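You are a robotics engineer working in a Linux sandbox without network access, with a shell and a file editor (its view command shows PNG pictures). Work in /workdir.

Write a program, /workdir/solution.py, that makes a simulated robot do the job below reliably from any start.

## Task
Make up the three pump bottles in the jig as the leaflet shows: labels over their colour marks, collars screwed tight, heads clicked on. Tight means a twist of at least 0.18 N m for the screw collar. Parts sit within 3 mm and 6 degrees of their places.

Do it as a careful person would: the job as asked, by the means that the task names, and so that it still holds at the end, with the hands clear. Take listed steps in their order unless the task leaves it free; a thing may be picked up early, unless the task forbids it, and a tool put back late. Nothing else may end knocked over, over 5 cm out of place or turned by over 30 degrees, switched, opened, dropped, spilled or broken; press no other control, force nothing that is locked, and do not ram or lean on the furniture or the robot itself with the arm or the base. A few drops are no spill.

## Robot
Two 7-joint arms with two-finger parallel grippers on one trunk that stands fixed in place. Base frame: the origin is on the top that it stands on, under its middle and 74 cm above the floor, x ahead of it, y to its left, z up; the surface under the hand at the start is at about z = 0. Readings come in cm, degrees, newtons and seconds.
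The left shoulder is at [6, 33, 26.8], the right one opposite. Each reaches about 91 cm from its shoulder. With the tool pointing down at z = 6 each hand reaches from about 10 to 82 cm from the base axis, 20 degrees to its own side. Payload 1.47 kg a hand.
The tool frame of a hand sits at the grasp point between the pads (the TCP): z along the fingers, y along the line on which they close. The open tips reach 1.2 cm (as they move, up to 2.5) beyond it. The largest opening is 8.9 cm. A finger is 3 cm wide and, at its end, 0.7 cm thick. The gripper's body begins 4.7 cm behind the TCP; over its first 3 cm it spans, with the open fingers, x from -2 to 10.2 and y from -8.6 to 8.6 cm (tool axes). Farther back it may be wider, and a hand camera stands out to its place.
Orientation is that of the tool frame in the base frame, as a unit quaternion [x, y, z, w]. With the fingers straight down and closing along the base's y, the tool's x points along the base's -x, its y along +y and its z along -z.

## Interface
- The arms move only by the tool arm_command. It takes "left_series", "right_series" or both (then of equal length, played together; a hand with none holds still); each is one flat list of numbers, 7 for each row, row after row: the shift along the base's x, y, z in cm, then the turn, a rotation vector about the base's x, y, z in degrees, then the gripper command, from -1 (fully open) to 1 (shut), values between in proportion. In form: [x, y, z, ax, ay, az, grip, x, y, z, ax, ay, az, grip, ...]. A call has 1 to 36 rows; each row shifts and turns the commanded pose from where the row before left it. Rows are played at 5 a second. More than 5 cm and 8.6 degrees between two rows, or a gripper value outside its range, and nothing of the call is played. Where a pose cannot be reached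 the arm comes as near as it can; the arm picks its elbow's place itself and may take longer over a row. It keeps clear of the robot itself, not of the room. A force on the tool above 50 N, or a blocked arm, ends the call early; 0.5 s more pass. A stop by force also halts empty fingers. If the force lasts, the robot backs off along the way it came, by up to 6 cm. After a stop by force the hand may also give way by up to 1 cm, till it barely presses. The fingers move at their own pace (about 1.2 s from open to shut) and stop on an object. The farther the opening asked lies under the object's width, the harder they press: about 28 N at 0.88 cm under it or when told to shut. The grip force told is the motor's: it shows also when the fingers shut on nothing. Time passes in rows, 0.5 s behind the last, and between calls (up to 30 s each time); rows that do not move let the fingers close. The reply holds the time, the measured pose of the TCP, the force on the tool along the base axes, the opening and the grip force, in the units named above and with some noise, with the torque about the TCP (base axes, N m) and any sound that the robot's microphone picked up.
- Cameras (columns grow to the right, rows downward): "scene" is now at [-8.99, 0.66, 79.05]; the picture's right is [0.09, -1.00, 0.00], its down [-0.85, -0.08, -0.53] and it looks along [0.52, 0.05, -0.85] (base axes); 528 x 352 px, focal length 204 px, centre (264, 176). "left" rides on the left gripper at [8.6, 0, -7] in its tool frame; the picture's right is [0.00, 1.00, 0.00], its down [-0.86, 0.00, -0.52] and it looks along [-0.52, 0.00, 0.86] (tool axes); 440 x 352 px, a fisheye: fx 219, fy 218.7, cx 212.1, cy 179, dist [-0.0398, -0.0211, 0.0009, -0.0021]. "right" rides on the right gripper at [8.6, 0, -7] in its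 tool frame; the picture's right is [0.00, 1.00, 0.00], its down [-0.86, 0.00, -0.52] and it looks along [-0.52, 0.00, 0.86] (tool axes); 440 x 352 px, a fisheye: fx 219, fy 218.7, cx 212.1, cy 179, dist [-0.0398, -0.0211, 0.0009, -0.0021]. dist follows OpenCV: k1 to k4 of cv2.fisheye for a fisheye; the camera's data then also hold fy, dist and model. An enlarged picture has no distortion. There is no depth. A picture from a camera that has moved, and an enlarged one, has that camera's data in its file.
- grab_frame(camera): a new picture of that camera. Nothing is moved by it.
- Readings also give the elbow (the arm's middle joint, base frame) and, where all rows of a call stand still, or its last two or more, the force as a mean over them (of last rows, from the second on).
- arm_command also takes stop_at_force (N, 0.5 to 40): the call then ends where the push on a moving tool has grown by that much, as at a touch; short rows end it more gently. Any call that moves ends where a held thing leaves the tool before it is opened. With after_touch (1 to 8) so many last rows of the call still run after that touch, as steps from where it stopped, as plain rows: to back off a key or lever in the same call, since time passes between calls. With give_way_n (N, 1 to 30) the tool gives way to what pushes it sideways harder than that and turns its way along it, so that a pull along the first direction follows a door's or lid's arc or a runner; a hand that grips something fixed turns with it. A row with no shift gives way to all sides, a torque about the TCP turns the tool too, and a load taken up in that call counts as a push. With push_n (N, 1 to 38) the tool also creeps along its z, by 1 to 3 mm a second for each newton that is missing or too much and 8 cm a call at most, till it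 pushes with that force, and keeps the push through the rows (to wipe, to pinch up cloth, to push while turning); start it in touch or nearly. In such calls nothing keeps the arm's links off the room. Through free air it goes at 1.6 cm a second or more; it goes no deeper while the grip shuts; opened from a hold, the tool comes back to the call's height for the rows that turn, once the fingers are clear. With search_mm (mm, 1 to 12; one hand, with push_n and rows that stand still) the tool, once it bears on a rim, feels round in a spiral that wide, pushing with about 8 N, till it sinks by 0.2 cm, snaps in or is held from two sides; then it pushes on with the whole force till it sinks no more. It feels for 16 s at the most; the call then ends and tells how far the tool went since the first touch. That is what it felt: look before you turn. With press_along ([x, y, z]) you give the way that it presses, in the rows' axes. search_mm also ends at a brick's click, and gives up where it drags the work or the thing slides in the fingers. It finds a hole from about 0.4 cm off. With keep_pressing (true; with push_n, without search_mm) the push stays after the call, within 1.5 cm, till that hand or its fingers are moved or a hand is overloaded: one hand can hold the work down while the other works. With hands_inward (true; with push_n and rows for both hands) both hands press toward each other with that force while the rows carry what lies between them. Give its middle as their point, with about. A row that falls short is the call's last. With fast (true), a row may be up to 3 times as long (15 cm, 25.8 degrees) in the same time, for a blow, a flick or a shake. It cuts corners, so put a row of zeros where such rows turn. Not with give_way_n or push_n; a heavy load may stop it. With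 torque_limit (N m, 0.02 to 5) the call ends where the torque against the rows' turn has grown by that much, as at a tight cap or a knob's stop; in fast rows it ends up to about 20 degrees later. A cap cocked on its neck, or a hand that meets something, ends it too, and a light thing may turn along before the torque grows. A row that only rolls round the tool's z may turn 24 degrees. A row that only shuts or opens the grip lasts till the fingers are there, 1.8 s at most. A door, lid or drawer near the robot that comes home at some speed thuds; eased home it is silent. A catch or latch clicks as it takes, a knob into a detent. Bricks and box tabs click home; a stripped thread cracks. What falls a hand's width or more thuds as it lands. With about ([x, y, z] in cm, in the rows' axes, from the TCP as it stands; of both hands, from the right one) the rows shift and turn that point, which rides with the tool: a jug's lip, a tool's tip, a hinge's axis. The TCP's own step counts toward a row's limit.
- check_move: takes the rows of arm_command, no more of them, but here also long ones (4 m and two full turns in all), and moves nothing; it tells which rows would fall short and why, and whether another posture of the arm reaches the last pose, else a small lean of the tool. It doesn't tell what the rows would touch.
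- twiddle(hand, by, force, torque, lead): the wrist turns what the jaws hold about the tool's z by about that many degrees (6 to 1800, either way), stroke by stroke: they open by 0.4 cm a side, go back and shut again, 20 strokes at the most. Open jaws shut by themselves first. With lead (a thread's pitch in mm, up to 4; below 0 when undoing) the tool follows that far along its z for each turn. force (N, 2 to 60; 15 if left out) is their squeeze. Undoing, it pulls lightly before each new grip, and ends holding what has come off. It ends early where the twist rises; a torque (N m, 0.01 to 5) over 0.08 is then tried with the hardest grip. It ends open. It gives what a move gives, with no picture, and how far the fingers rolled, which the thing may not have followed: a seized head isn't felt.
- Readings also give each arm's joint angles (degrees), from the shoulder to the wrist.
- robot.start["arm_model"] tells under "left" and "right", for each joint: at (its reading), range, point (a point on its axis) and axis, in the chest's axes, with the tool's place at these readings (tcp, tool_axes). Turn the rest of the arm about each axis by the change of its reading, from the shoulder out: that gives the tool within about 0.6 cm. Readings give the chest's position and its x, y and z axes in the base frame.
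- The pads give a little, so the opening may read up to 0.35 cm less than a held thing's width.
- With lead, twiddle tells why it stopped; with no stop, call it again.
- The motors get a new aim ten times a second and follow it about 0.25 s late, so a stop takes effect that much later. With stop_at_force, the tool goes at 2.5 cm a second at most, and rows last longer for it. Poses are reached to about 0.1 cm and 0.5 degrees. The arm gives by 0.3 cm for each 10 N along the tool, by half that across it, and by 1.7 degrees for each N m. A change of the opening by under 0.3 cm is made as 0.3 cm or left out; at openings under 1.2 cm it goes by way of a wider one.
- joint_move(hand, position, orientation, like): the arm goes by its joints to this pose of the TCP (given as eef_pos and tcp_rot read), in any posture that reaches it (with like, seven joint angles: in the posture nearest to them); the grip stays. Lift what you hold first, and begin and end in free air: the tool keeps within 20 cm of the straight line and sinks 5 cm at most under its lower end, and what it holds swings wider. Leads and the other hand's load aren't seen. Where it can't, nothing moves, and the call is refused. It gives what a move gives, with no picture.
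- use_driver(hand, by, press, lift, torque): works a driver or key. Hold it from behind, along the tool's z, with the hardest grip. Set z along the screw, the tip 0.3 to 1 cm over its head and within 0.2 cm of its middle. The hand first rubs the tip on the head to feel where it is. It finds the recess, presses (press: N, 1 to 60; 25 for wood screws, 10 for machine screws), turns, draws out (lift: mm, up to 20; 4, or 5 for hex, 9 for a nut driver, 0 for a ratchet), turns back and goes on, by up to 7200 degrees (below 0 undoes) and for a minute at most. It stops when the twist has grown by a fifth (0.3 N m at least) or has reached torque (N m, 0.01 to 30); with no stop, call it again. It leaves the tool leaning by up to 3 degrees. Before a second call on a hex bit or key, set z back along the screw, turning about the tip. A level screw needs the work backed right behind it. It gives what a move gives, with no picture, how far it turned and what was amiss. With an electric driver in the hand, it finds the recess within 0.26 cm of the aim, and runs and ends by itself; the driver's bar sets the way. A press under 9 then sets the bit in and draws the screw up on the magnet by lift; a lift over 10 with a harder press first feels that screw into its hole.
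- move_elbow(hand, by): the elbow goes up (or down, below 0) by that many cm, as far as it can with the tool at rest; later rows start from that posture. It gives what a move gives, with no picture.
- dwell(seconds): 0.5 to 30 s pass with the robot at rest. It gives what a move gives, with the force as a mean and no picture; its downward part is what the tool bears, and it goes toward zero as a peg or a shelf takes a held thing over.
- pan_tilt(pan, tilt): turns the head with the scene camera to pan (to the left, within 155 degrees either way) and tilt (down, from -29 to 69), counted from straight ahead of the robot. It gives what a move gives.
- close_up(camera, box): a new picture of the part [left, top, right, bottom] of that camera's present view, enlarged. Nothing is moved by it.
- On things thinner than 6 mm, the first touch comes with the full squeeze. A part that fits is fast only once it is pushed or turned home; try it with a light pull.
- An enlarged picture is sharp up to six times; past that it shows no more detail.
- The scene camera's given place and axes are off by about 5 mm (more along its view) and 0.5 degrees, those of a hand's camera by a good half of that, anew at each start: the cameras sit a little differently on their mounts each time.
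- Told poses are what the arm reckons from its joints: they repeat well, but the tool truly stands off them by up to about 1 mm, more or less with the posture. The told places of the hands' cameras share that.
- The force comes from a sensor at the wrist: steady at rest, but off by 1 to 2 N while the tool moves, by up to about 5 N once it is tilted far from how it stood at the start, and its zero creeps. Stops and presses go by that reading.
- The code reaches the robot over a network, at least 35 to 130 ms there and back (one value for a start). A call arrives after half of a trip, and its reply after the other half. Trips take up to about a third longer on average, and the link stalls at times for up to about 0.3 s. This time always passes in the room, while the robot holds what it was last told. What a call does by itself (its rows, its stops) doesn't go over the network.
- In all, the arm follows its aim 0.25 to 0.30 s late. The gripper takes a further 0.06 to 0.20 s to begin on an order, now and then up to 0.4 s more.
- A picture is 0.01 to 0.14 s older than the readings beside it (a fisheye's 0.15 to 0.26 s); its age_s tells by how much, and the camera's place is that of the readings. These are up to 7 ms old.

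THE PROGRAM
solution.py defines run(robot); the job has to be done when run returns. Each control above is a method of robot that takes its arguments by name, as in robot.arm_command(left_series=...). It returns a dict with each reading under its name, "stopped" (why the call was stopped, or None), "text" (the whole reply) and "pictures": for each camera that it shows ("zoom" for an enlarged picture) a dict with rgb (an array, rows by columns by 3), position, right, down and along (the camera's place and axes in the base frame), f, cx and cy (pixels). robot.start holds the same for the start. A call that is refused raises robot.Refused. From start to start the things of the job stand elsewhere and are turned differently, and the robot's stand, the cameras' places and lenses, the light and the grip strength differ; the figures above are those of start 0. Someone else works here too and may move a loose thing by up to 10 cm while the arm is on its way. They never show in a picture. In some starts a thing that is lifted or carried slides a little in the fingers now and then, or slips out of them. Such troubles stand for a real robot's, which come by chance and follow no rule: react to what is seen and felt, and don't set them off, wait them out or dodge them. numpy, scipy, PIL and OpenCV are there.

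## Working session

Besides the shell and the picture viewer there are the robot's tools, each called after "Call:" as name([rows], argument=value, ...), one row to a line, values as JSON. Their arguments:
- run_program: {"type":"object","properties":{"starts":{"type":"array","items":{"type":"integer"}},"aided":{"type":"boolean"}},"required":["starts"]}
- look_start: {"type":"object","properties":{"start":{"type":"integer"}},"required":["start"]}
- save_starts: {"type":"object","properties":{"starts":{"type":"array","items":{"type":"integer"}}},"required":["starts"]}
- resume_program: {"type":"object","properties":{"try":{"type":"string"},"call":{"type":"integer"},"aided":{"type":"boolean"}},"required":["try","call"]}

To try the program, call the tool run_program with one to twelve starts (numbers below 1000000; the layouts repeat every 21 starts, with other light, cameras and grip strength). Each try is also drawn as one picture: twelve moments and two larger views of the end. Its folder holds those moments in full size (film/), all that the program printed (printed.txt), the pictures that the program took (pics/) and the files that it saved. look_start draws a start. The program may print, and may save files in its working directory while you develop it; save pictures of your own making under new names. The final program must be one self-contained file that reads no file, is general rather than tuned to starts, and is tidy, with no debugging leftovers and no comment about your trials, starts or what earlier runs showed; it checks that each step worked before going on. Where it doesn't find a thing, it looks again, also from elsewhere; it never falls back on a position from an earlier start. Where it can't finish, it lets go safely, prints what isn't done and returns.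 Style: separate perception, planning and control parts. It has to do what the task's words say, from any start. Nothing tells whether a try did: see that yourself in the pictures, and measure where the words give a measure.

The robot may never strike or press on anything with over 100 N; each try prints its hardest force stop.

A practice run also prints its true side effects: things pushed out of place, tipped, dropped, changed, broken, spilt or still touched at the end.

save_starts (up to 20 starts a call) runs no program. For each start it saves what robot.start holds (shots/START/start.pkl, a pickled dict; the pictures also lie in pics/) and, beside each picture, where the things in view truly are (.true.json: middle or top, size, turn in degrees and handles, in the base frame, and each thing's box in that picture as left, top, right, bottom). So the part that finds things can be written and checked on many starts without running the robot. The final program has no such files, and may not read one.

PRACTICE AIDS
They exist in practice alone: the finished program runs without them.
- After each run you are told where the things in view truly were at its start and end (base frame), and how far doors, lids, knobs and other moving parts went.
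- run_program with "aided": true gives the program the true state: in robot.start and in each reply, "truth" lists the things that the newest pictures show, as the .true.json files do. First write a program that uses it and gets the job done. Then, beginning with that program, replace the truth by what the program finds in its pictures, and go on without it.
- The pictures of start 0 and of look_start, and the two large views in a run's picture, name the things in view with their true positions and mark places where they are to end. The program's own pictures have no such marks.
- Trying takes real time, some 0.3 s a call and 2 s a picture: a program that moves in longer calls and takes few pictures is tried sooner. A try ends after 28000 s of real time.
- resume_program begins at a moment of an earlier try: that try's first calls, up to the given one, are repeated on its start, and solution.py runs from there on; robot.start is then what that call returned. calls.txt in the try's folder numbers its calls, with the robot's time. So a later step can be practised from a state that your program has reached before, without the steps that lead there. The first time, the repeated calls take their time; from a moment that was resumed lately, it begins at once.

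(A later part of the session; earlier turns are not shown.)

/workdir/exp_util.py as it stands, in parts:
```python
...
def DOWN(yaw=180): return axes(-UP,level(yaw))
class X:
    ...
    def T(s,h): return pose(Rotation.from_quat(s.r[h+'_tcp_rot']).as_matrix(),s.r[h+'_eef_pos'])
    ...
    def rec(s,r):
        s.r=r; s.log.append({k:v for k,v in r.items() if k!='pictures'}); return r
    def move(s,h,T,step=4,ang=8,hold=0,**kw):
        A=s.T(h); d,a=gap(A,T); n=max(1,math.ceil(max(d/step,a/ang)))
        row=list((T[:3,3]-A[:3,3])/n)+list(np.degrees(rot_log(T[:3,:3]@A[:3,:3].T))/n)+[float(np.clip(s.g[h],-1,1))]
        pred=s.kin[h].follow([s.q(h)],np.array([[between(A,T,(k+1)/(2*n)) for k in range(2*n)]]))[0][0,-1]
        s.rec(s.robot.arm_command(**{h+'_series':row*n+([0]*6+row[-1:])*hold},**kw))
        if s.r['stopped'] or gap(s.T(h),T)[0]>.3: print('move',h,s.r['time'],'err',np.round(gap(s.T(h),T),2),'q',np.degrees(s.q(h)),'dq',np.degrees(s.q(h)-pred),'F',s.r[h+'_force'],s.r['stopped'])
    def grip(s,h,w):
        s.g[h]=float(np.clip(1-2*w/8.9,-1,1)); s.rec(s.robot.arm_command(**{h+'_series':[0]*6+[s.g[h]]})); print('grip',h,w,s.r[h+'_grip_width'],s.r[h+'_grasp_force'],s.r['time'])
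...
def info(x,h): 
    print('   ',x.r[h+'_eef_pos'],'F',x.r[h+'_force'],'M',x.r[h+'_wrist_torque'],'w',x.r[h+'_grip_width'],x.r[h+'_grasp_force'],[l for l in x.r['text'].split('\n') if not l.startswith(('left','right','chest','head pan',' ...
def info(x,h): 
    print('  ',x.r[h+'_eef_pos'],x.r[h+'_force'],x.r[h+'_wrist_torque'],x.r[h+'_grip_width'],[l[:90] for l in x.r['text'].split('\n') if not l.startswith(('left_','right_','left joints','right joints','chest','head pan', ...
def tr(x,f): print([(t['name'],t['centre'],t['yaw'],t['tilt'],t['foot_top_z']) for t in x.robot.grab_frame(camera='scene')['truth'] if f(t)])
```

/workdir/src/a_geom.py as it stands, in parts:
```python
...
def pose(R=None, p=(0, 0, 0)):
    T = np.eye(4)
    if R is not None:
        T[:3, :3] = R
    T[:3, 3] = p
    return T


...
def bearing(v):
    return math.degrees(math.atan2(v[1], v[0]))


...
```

View /workdir/v/a.png

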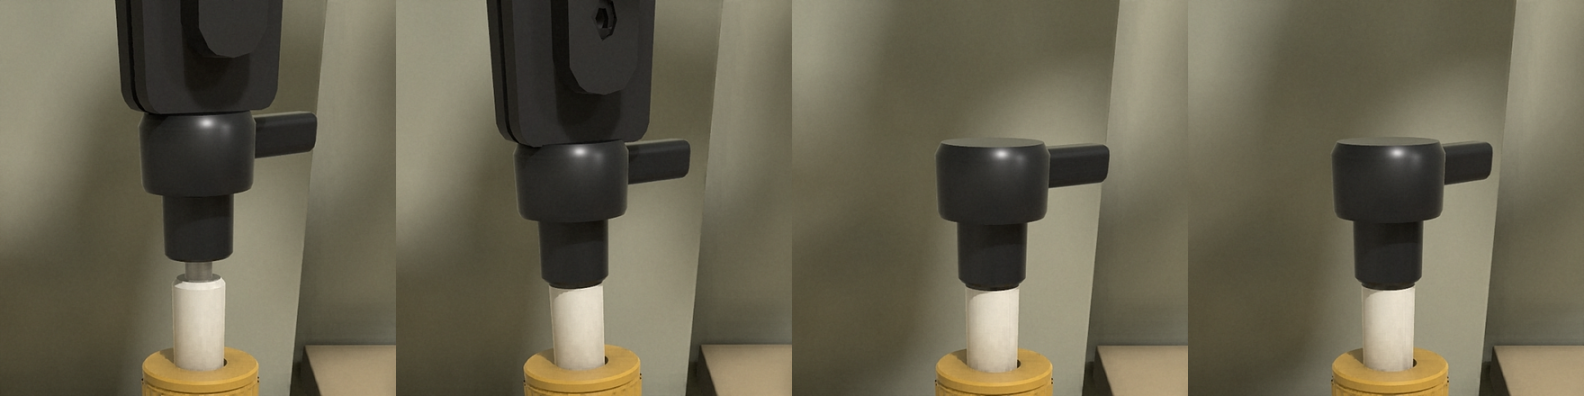

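```bash
cd /workdir
cat > exp8.py <<'E'
def run(robot):
    x=X(robot); R='right'; L='left'
    x.move(R,pose(DOWN(100),x.T(R)[:3,3])); x.grip(R,0); info(x,R)
    for i in range(26):
        x.rec(robot.arm_command(right_series=[0,0,0,0,0,-1.0 if i<12 else -3,1]+[0,0,0,0,0,0,1]*2)); print(round(bearing(x.T(R)[:3,0]),1),x.r[R+'_wrist_torque'][2],x.r.get('heard'),x.r['stopped'],end=' | ')
        if i%9==8: tr(x,lambda t:t['centre'][2]>7 and t['centre'][1]<-10 or 'jig' in t['name'])
    x.grip(R,4.5); x.move(R,pose(DOWN(0),[39,-14,25])); tr(x,lambda t:t['centre'][2]>7 and t['centre'][1]<-10 or 'jig' in t['name'])
    x.grip(R,0); x.move(R,pose(DOWN(0),[31,-16,25])); x.move(R,pose(DOWN(0),[31,-16,5])); x.move(R,pose(DOWN(0),[35,-16,5]),step=.4,stop_at_force=25);info(x,R)
    x.move(R,pose(DOWN(0),[30,-16,12])); tr(x,lambda t:'jig' in t['name'])
E
cat src/a_geom.py src/k_kin.py exp_util.py exp8.py > solution.py
```

```text
(no output)
```

Call:
resume_program(try="runs/009_start17", call=68, aided=true)

```text
start 17: the program ran to its end; ended at 250 s after 39 calls; force stops 0; side effects: none; picture: runs/013_start17/film.png
truly, at the start (base frame, cm): pink refill bottle middle [25.2, 6.2, 6.3], turned 177.0 degrees; pump insert middle [46.0, 27.5, 7.7], turned -90.0 degrees; green refill bottle middle [23.7, 23.3, 6.3], turned 89.0 degrees; pump insert middle [46.0, 21.5, 7.7], turned -90.0 degrees; blue refill bottle middle [29.4, -12.9, 6.3], turned 50.0 degrees; pump insert middle [46.0, 15.5, 7.7], turned -90.0 degrees; screw collar middle [48.5, -34.6, 1.8], turned -27.0 degrees; pump head middle [49.6, -7.9, 2.2], turned -106.0 degrees; screw collar middle [24.1, -39.4, 1.8], turned 177.0 degrees; pump head middle [46.8, -14.5, 2.2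], turned -179.0 degrees; screw collar middle [42.6, -34.4, 1.8], turned -155.0 degrees; pump head middle [44.6, -25.3, 2.2], turned 19.0 degrees; bottle jig middle [39.0, -5.5, 3.1], turned -90.0 degrees; pump kit board middle [37.0, -5.5, 5.2], turned -90.0 degrees; pump bottle leaflet middle [64.1, -6.4, 13.3], turned -88.0 degrees
truly, at the end (base frame, cm): pink refill bottle middle [25.2, 6.2, 6.3], turned 177.0 degrees; green refill bottle middle [23.7, 23.3, 6.3], turned 89.0 degrees; blue refill bottle middle [39.0, -14.0, 7.7], turned -90.0 degrees; pump insert middle [39.0, -14.0, 10.5], turned -91.0 degrees; screw collar middle [48.5, -34.6, 1.8], turned -27.0 degrees; pump head middle [49.6, -7.9, 2.2], turned -106.0 degrees; screw collar middle [24.1, -39.4, 1.8], turned 177.0 degrees; pump head middle [46.8, -14.5, 2.2], turned -179.0 degrees; screw collar middle [39.0, -14.0, 12.7], turned -55.0 degrees; pump head middle [44.6, -25.3, 2.2], turned 19.0 degrees; bottle jig middle [39.0, -5.5, 3.1], turned -90.0 degrees; pump kit board middle [37.0, -5.5, 5.2], turned -90.0 degrees; pump bottle leaflet middle [64.1, -6.4, 13.3], turned -88.0 degrees
grip right 0 3.17 27.6 207.1
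   [39.14, -13.98, 14.95] [0.1, -0.1, -0.4] [0.02, 0.0, 0.0] 3.17 []
99.3 0.01 None None | 98.3 0.07 None None | 97.6 0.18 None None | 96.5 0.19 None None | 95.7 0.17 None None | 94.1 0.06 None None | 93.4 0.09 None None | 92.3 0.1 None None | 91.6 0.15 None None | [('blue refill bottle', [39.0, -14.0, 7.7], -93.0, 0, [2.3, 13.1]), ('pump insert', [39.0, -14.0, 10.5], -92.0, 0, [4.3, 16.7]), ('screw collar', [39.0, -14.0, 12.7], -54.0, 0, [11.8, 13.6]), ('bottle jig', [39.0, -5.5, 3.1], -90.0, 0, [0.9, 5.3])]
90.6 0.32 None None | 89.9 0.38 None None | 88.8 0.47 None None | 86.2 0.54 None None | 83.1 0.52 None None | 80.0 0.45 None None | 76.9 0.43 None None | 74.0 0.41 None None | 70.7 0.38 None None | [('blue refill bottle', [39.0, -14.0, 7.7], -93.0, 0, [2.3, 13.1]), ('pump insert', [39.0, -14.0, 10.5], -93.0, 0, [4.3, 16.7]), ('screw collar', [39.0, -14.0, 12.7], -57.0, 0, [11.8, 13.6]), ('bottle jig', [39.0, -5.5, 3.1], -90.0, 0, [0.9, 5.3])]
67.8 0.33 None None | 64.7 0.3 None None | 61.8 0.25 None None | 58.4 0.19 None None | 55.3 0.1 None None | 52.7 0.22 None None | 50.1 0.55 None None | 47.0 0.53 None None | grip right 4.5 4.51 0.1 240.4
[('blue refill bottle', [39.0, -14.0, 7.7], -92.0, 0, [2.3, 13.1]), ('pump insert', [39.0, -14.0, 10.5], -93.0, 0, [4.3, 16.7]), ('screw collar', [39.0, -14.0, 12.7], -57.0, 0, [11.8, 13.6]), ('bottle jig', [39.0, -5.5, 3.1], -90.0, 0, [0.9, 5.3])]
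grip right 0 0.0 15.7 244.0
move right 246.8 err [1.25 2.85] q [ -4.3 -15.8  43.4 162.7  20.8  27.9  20.4] dq [ 0.94 -2.67 -0.12  0.45  1.78 -0.78 -0.3 ] F [3.3, -2.3, 16.6] None
move right 248.7 err [2.16 2.84] q [ -7.3 -12.7  44.  161.3  17.6  26.2  20.6] dq [ 5.57 -7.3  -0.68  5.18  9.49 -1.76 -3.9 ] F [-2.6, -0.8, 2.9] stopped in row 7 (right hand): the force on the tool changed by as much as was asked; the commanded pose now lies on the row's line, as far along as the tool got
   [32.93, -15.92, 5.6] [-2.6, -0.8, 2.9] [0.09, -0.24, -0.06] 0.0 ['stopped in row 7 (right hand): the force on the tool changed by as much as was asked; the ']
[('bottle jig', [39.0, -5.5, 3.1], -90.0, 0, [0.9, 5.3])]
```

```bash
cd /workdir && ls -la && cat src/a_geom.py && cat src/k_kin.py
```

```text
total 120
drwxr-xr-x  8 agent agent  4096 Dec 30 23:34 .
drwxr-xr-x 22 root  root   4096 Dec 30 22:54 ..
-rw-r--r--  1 agent agent  2064 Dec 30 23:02 cam0.py
-rw-r--r--  1 agent agent  2732 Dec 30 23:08 carve.py
-rw-r--r--  1 agent agent  1638 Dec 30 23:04 exp1.py
-rw-r--r--  1 agent agent  1183 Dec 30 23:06 exp2.py
-rw-r--r--  1 agent agent  2258 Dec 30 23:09 exp3.py
-rw-r--r--  1 agent agent   800 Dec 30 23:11 exp4.py
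-rw-r--r--  1 agent agent  1494 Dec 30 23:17 exp5.py
-rw-r--r--  1 agent agent  1211 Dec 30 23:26 exp6.py
-rw-r--r--  1 agent agent  1059 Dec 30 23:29 exp7.py
-rw-r--r--  1 agent agent   814 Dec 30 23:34 exp8.py
-rw-r--r--  1 agent agent  5036 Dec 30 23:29 exp_util.py
-rw-r--r--  1 agent agent  1995 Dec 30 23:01 kin0.py
-rw-r--r--  1 agent agent   624 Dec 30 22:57 lay.py
-rw-r--r--  1 agent agent  1500 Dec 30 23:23 meas.py
-rw-r--r--  1 agent agent   727 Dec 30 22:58 mont.py
-rw-r--r--  1 agent agent  1737 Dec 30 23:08 ov.py
drwxr-xr-x  2 agent agent  4096 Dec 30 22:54 pics
drwxr-xr-x 13 agent agent  4096 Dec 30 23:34 runs
drwxr-xr-x 42 agent agent  4096 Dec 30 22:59 shots
-rw-r--r--  1 agent agent   231 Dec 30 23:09 show.py
-rw-r--r--  1 agent agent 11237 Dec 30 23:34 solution.py
drwxr-xr-x  2 agent agent  4096 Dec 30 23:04 src
drwxr-xr-x  3 agent agent  4096 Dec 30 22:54 start0
drwxr-xr-x  2 agent agent  4096 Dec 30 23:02 v
import itertools
import math

import cv2
import numpy as np
from scipy.spatial.transform import Rotation

UP = np.array([0.0, 0.0, 1.0])


def unit(v):
    v = np.asarray(v, float)
    return v / np.maximum(np.linalg.norm(v, axis=-1, keepdims=True), 1e-12)


def turn(axis, degrees):
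    return Rotation.from_rotvec(unit(axis) * math.radians(degrees)).as_matrix()


def rot_log(R):
    return Rotation.from_matrix(R).as_rotvec()


def rot_exp(v):
    return Rotation.from_rotvec(v).as_matrix()


def pose(R=None, p=(0, 0, 0)):
    T = np.eye(4)
    if R is not None:
        T[:3, :3] = R
    T[:3, 3] = p
    return T


def inverse(T):
    return pose(T[:3, :3].T, -T[:3, :3].T @ T[:3, 3])


def apply(T, points):
    return np.asarray(points, float) @ T[:3, :3].T + T[:3, 3]


def shifted(T, by):
    return pose(T[:3, :3], T[:3, 3] + by)


def between(A, B, s):
    """The pose a fraction s along the straight way from A to B."""
    spin = rot_log(B[:3, :3] @ A[:3, :3].T)
    return pose(rot_exp(spin * s) @ A[:3, :3], A[:3, 3] + (B[:3, 3] - A[:3, 3]) * s)


def gap(A, B):
    """Distance (cm) and angle (degrees) between two poses."""
    return (float(np.linalg.norm(A[:3, 3] - B[:3, 3])),
            math.degrees(np.linalg.norm(rot_log(A[:3, :3] @ B[:3, :3].T))))


def angle(a, b):
    return math.degrees(math.acos(float(np.clip(unit(a) @ unit(b), -1, 1))))


def axes(z, x):
    """A rotation with the given z axis and its x axis as near to x as can be."""
    z = unit(z)
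    y = unit(np.cross(z, x))
    return np.column_stack([np.cross(y, z), y, z])


def level(degrees):
    return np.array([math.cos(math.radians(degrees)), math.sin(math.radians(degrees)), 0.0])


def bearing(v):
    return math.degrees(math.atan2(v[1], v[0]))


def wrap(degrees, period=360.0):
    return (degrees + period / 2) % period - period / 2
class Kinematics:
    """An arm's joints. Link frames coincide with the base axes when all joints read zero."""

    def __init__(self, model, chest):
        self.limits = np.radians(model["range"])
        self.points = np.array(model["point"]) + chest
        self._set_axes(unit(model["axis"]))
        self.rest = pose(np.array(model["tool_axes"]).T, np.array(model["tcp"]) + chest)
        frames = self.frames(-np.radians([model["at"]]))[0]
        self.points = np.array([apply(frames[i], self.points[i]) for i in range(7)])
        self._set_axes(np.array([frames[i, :3, :3] @ self.axes[i] for i in range(7)]))
        self.rest = frames[7] @ self.rest
        self.shoulder = self.points[0]

    def _set_axes(self, joint_axes):
        self.axes = joint_axes
        self.skew = np.array([np.cross(np.eye(3), a) for a in joint_axes])
        self.skew2 = self.skew @ self.skew

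    def frames(self, Q):
        """Poses of the fixed foot and the seven links, for each row of joint angles."""
        steps = np.zeros((len(Q), 7, 4, 4))
        R = np.eye(3) + np.sin(Q)[..., None, None] * self.skew + (1 - np.cos(Q))[..., None, None] * self.skew2
        steps[..., :3, :3] = R
        steps[..., :3, 3] = self.points - (R @ self.points[..., None])[..., 0]
        steps[..., 3, 3] = 1
        frames = np.empty((len(Q), 8, 4, 4))
        frames[:, 0] = np.eye(4)
        for i in range(7):
            frames[:, i + 1] = frames[:, i] @ steps[:, i]
        return frames

    def tool(self, Q):
        return self.frames(Q)[:, 7] @ self.rest

    def _step(self, Q, goals, damping):
        frames = self.frames(Q)
        tool = frames[:, 7] @ self.rest
        A = (frames[:, :7, :3, :3] @ self.axes[..., None])[..., 0]
        P = (frames[:, :7, :3, :3] @ self.points[..., None])[..., 0] + frames[:, :7, :3, 3]
        J = np.concatenate([np.cross(A, tool[:, None, :3, 3] - P) / 30, A], axis=2)
        error = np.concatenate([(goals[..., :3, 3] - tool[:, :3, 3]) / 30,
                                rot_log(goals[..., :3, :3] @ tool[:, :3, :3].transpose(0, 2, 1))], axis=1)
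        weights = np.linalg.solve(J.transpose(0, 2, 1) @ J + damping * np.eye(6), error[..., None])
        return (J @ weights)[..., 0], np.linalg.norm(error, axis=1)

    def solve(self, goals, seeds, rounds=40):
        """Joint angles near each seed that reach its goal, and which of them do."""
        Q = np.array(seeds, float)
        for _ in range(rounds):
            step, error = self._step(Q, goals, 2e-3)
            step *= np.minimum(1, 0.5 / (np.abs(step).max(axis=1, keepdims=True) + 1e-9))
            Q += step
            Q[:, 6] = (Q[:, 6] + np.pi) % (2 * np.pi) - np.pi
            Q = np.clip(Q, self.limits[:, 0], self.limits[:, 1])
        return Q, self._step(Q, goals, 2e-3)[1] < 1e-3

    def follow(self, Q, paths):
        """The joint angles that the controller passes through along each path of close poses."""
        Q = np.array(Q, float)
        trace, good = [], np.ones(len(Q), bool)
        for k in range(paths.shape[1]):
            before = Q
            for _ in range(3):
                step, error = self._step(Q, paths[:, k], 1e-5)
                Q = Q + np.clip(step, -0.5, 0.5)
            good &= (error < 3e-3) & (np.abs(Q - before).max(axis=1) < 0.45)
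            trace.append(Q)
        return np.stack(trace, axis=1), good

    def slack(self, Q):
        """Degrees left to the nearest joint limit."""
        return np.degrees(np.minimum(Q - self.limits[:, 0], self.limits[:, 1] - Q).min(axis=-1))
```

```bash
cd /workdir && cat exp_util.py cam0.py mont.py show.py lay.py ov.py; ls runs shots; ls shots/0 shots/0/pics
```

```text
AM={'left': {'at': [50.29, -18.67, -13.11, 122.42, -4.31, 75.86, -141.08], 'range': [[-175.0, 175.0], [-116.0, 118.0], [-175.0, 175.0], [-3.0, 181.0], [-175.0, 175.0], [-95.0, 178.0], [-175.0, 175.0]], 'point': [[6.0, 33.0, 0.0], [6.0, 33.0, 0.0], [0.01, 40.21, 27.76], [4.02, 37.25, 29.4], [31.7, 15.66, 28.51], [31.7, 15.66, 28.51], [37.61, 10.89, 18.8]], 'axis': [[0.0, 0.0, -1.0], [0.7693, 0.6389, 0.0], [0.2045, -0.2462, -0.9474], [0.612, 0.7875, -0.0726], [-0.7545, 0.6089, 0.2448], [0.6281, 0.7782, 0.0002], [0.0002, -0.0005, 1.0]], 'slides': [False, False, False, False, False, False, False], 'tcp': [37.61, 10.9, 3.82], 'tool_axes': [[-1.0, -0.0001, 0.0002], [-0.0001, 1.0, 0.0005], [-0.0002, 0.0005, -1.0]]}, 'right': {'at': [72.93, -30.3, -62.75, 120.7, -27.48, 75.81, -159.02], 'range': [[-175.0, 175.0], [-116.0, 118.0], [-175.0, 175.0], [-3.0, 181.0], [-175.0, 175.0], [-95.0, 178.0], [-175.0, 175.0]], 'point': [[6.0, -33.0, 0.0], [6.0, -33.0, 0.0], [1.66, -47.13, 25.3], [6.73, -46.52, 26.51], [40.6, -37.39, 24.89], [40.6, -37.39, 24.89], [47.72, -34.66, 15.21]], 'axis': [[0.0, 0.0, 1.0], [-0.9559, 0.2935, 0.0], [-0.1481, -0.4823, 0.8634], [-0.2124, 0.8682, 0.4485], [0.9061, 0.3468, -0.2422], [-0.3572, 0.934, 0.001], [0.0024, 0.002, -1.0]], 'slides': [False, False, False, False, False, False, False], 'tcp': [47.76, -34.63, 0.23], 'tool_axes': [[-1.0, 0.0009, -0.0024], [0.0009, 1.0, 0.002], [0.0024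, 0.002, -1.0]]}}
import pickle, time
np.set_printoptions(precision=2,suppress=True,linewidth=170)
def DOWN(yaw=180): return axes(-UP,level(yaw))
class X:
    def __init__(s,robot):
        s.robot=robot; s.r=robot.start; s.log=[]
        s.kin={h:Kinematics(robot.start.get('arm_model',AM)[h],np.array([0,0,26.81])) for h in ('left','right')}
        s.g={h:1 if s.r[h+'_grasp_force']>10 else 1-2*s.r[h+'_grip_width']/8.9 for h in ('left','right')}
    def T(s,h): return pose(Rotation.from_quat(s.r[h+'_tcp_rot']).as_matrix(),s.r[h+'_eef_pos'])
    def q(s,h): return np.radians(s.r[h+'_joint angles'])
    def rec(s,r):
        s.r=r; s.log.append({k:v for k,v in r.items() if k!='pictures'}); return r
    def move(s,h,T,step=4,ang=8,hold=0,**kw):
        A=s.T(h); d,a=gap(A,T); n=max(1,math.ceil(max(d/step,a/ang)))
        row=list((T[:3,3]-A[:3,3])/n)+list(np.degrees(rot_log(T[:3,:3]@A[:3,:3].T))/n)+[float(np.clip(s.g[h],-1,1))]
        pred=s.kin[h].follow([s.q(h)],np.array([[between(A,T,(k+1)/(2*n)) for k in range(2*n)]]))[0][0,-1]
        s.rec(s.robot.arm_command(**{h+'_series':row*n+([0]*6+row[-1:])*hold},**kw))
        if s.r['stopped'] or gap(s.T(h),T)[0]>.3: print('move',h,s.r['time'],'err',np.round(gap(s.T(h),T),2),'q',np.degrees(s.q(h)),'dq',np.degrees(s.q(h)-pred),'F',s.r[h+'_force'],s.r['stopped'])
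    def grip(s,h,w):
        s.g[h]=float(np.clip(1-2*w/8.9,-1,1)); s.rec(s.robot.arm_command(**{h+'_series':[0]*6+[s.g[h]]})); print('grip',h,w,s.r[h+'_grip_width'],s.r[h+'_grasp_force'],s.r['time'])
    def jm(s,h,T,j3=0):
        k=s.kin[h]; b=bearing(T[:3,3]-T[:3,2]*20-k.shoulder)*(1 if h=='right' else -1)
        seeds=np.radians([[b,-10,j3,110,j5,80,j7] for j7 in (-120,0,120) for j5 in (0,-70,70)])
        Q,ok=k.solve(T,seeds); Q=Q[ok]; q=Q[np.argmin(np.abs(Q[:,2]-math.radians(j3))+.3*np.abs(Q[:,4]))]
        try: s.rec(s.robot.joint_move(hand=h,position=list(T[:3,3]),orientation=list(Rotation.from_matrix(T[:3,:3]).as_quat()),like=list(np.degrees(q))))
        except s.robot.Refused as e: print('REFUSED',e); return
        if s.r['stopped']: print('jm',h,s.r['time'],'err',np.round(gap(s.T(h),T),2),'q',np.degrees(s.q(h)),'dq',np.degrees(s.q(h)-q),s.r['stopped'])
    def shot(s,c,name,box=None):
        r=s.robot.grab_frame(camera=c) if box is None else s.robot.close_up(camera=c,box=[float(b) for b in box])
        p=r['pictures'][c if box is None else 'zoom']
        pickle.dump(dict(pic=p,state=s.log[-1] if s.log else None,truth=r.get('truth')),open(name+'.pkl','wb')); return p
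def zoom(x,cam,name,pt,size):
    T=x.T(cam); p=apply(T,[8.6,0,-7]); R=T[:3,:3]@np.array([[0,1,0],[-.856,0,-.518],[-.518,0,.856]]).T
    c=(np.array(pt,float)-p)@R; r=np.hypot(c[0],c[1]); t=math.atan2(r,c[2]); td=t*(1-.0398*t*t-.0211*t**4)
    u,v=219*td*c[0]/r+212.1,219*td*c[1]/r+179; h=219*size/2/np.linalg.norm(c)
    return x.shot(cam,name,[max(u-h*1.25,0),max(v-h,0),min(u+h*1.25,440),min(v+h,352)])
def info(x,h): 
    print('   ',x.r[h+'_eef_pos'],'F',x.r[h+'_force'],'M',x.r[h+'_wrist_torque'],'w',x.r[h+'_grip_width'],x.r[h+'_grasp_force'],[l for l in x.r['text'].split('\n') if not l.startswith(('left','right','chest','head pan','time','hardest','stops so'))])
def info(x,h): 
    print('  ',x.r[h+'_eef_pos'],x.r[h+'_force'],x.r[h+'_wrist_torque'],x.r[h+'_grip_width'],[l[:90] for l in x.r['text'].split('\n') if not l.startswith(('left_','right_','left joints','right joints','chest','head pan','time','hardest','stops so'))])
def tr(x,f): print([(t['name'],t['centre'],t['yaw'],t['tilt'],t['foot_top_z']) for t in x.robot.grab_frame(camera='scene')['truth'] if f(t)])
import numpy as np, json, cv2
class Cam:
    def __init__(s,d,img=None):
        s.p=np.array(d['position'],float); s.R=np.array([d['right'],d['down'],d['along']],float).T
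        s.f=d['f']; s.fy=d.get('fy',s.f); s.cx=d['cx']; s.cy=d['cy']; s.k=np.array(d['dist']) if d.get('model')=='fisheye' else None; s.img=img
    def proj(s,X):
        c=(np.asarray(X,float)-s.p)@s.R
        if s.k is None: 
            z=np.maximum(c[...,2],1e-3); return np.stack([s.f*c[...,0]/z+s.cx,s.fy*c[...,1]/z+s.cy],-1)
        r=np.hypot(c[...,0],c[...,1])+1e-9; t=np.arctan2(r,c[...,2]); td=t*(1+s.k[0]*t**2+s.k[1]*t**4+s.k[2]*t**6+s.k[3]*t**8)
        return np.stack([s.f*td*c[...,0]/r+s.cx,s.fy*td*c[...,1]/r+s.cy],-1)
    def ray(s,uv):
        uv=np.asarray(uv,float); x=(uv[...,0]-s.cx)/s.f; y=(uv[...,1]-s.cy)/s.fy
        if s.k is None: d=np.stack([x,y,np.ones_like(x)],-1)
        else:
            td=np.hypot(x,y)+1e-9; t=td.copy()
            for _ in range(10): t=td/(1+s.k[0]*t**2+s.k[1]*t**4+s.k[2]*t**6+s.k[3]*t**8)
            d=np.stack([np.sin(t)*x/td,np.sin(t)*y/td,np.cos(t)],-1)
        d=d@s.R.T; return d/np.linalg.norm(d,axis=-1,keepdims=True)
    def onz(s,uv,z):
        d=s.ray(uv); return s.p+d*((z-s.p[2])/d[...,2])[...,None]
def load(path):
    path=path.rsplit('.',1)[0] if path.endswith(('.png','.json')) else path
    return Cam(json.load(open(path+'.json')),cv2.imread(path+'.png'))
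def ortho(c,z,x0,x1,y0,y1,res,grid=10):
    xs=np.arange(x1,x0,-res); ys=np.arange(y1,y0,-res); X,Y=np.meshgrid(xs,ys,indexing='ij')
    uv=c.proj(np.stack([X,Y,np.full_like(X,z)],-1)).astype(np.float32)
    o=cv2.remap(c.img,uv[...,0],uv[...,1],cv2.INTER_LINEAR)
    if grid:
        for x in np.arange(np.ceil(x0/grid)*grid,x1,grid):
            r=min(int(round((x1-x)/res)),o.shape[0]-1); o[r,::3]=(0,0,255); cv2.putText(o,f'{x:g}',(0,r),0,0.35,(0,255,255))
        for y in np.arange(np.ceil(y0/grid)*grid,y1,grid):
            r=min(int(round((y1-y)/res)),o.shape[1]-1); o[::3,r]=(0,0,255); cv2.putText(o,f'{y:g}',(r,10),0,0.35,(0,255,255))
    return o
import sys,cv2,numpy as np
def mont(files,out,cols=2,scale=1.0,gain=1.0):
    ims=[cv2.imread(f) if isinstance(f,str) else f for f in files]
    h=max(i.shape[0] for i in ims); w=max(i.shape[1] for i in ims)
    rows=(len(ims)+cols-1)//cols
    M=np.zeros((rows*h,cols*w,3),np.uint8)
    for k,i in enumerate(ims):
        M[(k//cols)*h:(k//cols)*h+i.shape[0],(k%cols)*w:(k%cols)*w+i.shape[1]]=i
    if gain!=1: M=np.clip(M.astype(np.float32)*gain,0,255).astype(np.uint8)
    if scale!=1: M=cv2.resize(M,None,fx=scale,fy=scale,interpolation=cv2.INTER_CUBIC if scale>1 else cv2.INTER_AREA)
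    cv2.imwrite(out,M)
if __name__=='__main__':
    mont(sys.argv[5:],sys.argv[1],int(sys.argv[2]),float(sys.argv[3]),float(sys.argv[4]))
import pickle,sys,numpy as np
from mont import mont
run=sys.argv[1]; cols=int(sys.argv[2])
mont([np.ascontiguousarray(pickle.load(open(f'{run}/{n}.pkl','rb'))['pic']['rgb'][...,::-1]) for n in sys.argv[3:]],'v/a.png',cols,0.9,1.5)
import json,sys,pickle
for s in map(int,sys.argv[1:]):
    T={}
    for c in ['scene','left','right']:
        for t in json.load(open(f'shots/{s}/pics/000_{c}.true.json'))['things']:
            T[(t['name'],tuple(t['centre']))]=t
    st=pickle.load(open(f'shots/{s}/start.pkl','rb'))
    print('== start',s,len(T),st['left_eef_pos'],st['right_eef_pos'],st['head pan, tilt'])
    names=sorted(set(k[0] for k in T))
    for n in names:
        print('  ',n.replace('pump ','').replace(' refill bottle',''),' | '.join(f"{t['centre']} y{t['yaw']:.0f}"+(f" t{t['tilt']}" if t['tilt'] else '') for k,t in T.items() if k[0]==n))
import pickle,sys
exec(open('src/a_geom.py').read()); exec(open('src/k_kin.py').read())
from cam0 import Cam; from mont import mont
st=pickle.load(open('shots/0/start.pkl','rb'))
K={h:Kinematics(st['arm_model'][h],np.array(st['chest position'])) for h in ('left','right')}
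# link, from, to, radius (zero config, relative to arm foot)
LINKS=[(0,(0,0,2),(0,0,14),5.6),(1,(0,0,16),(0,0,27),5.4),
(2,(0,-7.5,26.8),(0,-7.5,42),5.0),(2,(0,-7.5,42),(0,0,42),5.0),
(3,(0,0,44),(1,-1,53),4.8),(3,(5.25,-2,56.1),(5.25,6.5,56.1),5.0),
(4,(5.25,6.5,56.1),(-2.5,6.5,65.5),4.9),(4,(-2.5,6.5,65.5),(-2.5,0,65.5),4.7),(4,(-2.5,0,65.5),(-2.5,0,76),4.4),
(5,(-2.5,1,77),(-2.5,7,84),3.8),(5,(-2.5,7,84),(-2.5,6.5,90.4),4.0),
(6,(-2.5,4,90.4),(-2.5,0,90.4),4.2),(6,(-2.5,0,90.4),(-10.1,0,90.4),4.3),(6,(-10.1,0,90.4),(-10.1,0,99),4.1)]
def draw(d,links,sc=2):
    c=Cam(d['pic']); im=cv2.resize(np.ascontiguousarray(d['pic']['rgb'][...,::-1]),None,fx=sc,fy=sc,interpolation=cv2.INTER_CUBIC); im=np.clip(im*1.4,0,255).astype(np.uint8)
    for h in K:
        F=K[h].frames(np.radians([d['state'][h+'_joint angles']]))[0]; foot=K[h].shoulder*[1,1,0]
        for l,a,b,r in links:
            ends=apply(F[l],np.array([a,b])*[1,1 if h=='left' else -1,1]+foot); sp=unit(np.random.RandomState(0).randn(400,3))*r
            P=np.vstack([ends[0]+sp,ends[1]+sp])
            if ((P-c.p)@c.R[:,2]).min()<1: continue
            cv2.polylines(im,[cv2.convexHull((c.proj(P)*sc).astype(np.int32))],True,[(255,0,0),(0,160,0),(0,0,255)][l%3],1)
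    return im
if __name__=='__main__':
    mont([draw(pickle.load(open(f'runs/{n}.pkl','rb')),LINKS,1.0) for n in ['006_start0/s0','006_start0/s1','006_start0/s2']+['007_start5/h%d'%i for i in (1,5,9,14,22,30)]],'v/a.png',3)
runs:
002_start1
003_start0
005_start0
006_start0
007_start5
008_start17
009_start17
010_start17
011_start17
012_start17
013_start17

shots:
0
1
10
11
12
13
14
15
16
17
18
19
2
21
22
23
24
25
26
27
28
29
3
30
31
32
33
34
35
36
37
38
39
4
40
5
6
7
8
9
shots/0:
pics
start.pkl

shots/0/pics:
000_left.json
000_left.png
000_left.true.json
000_right.json
000_right.png
000_right.true.json
000_scene.json
000_scene.png
000_scene.true.json
```

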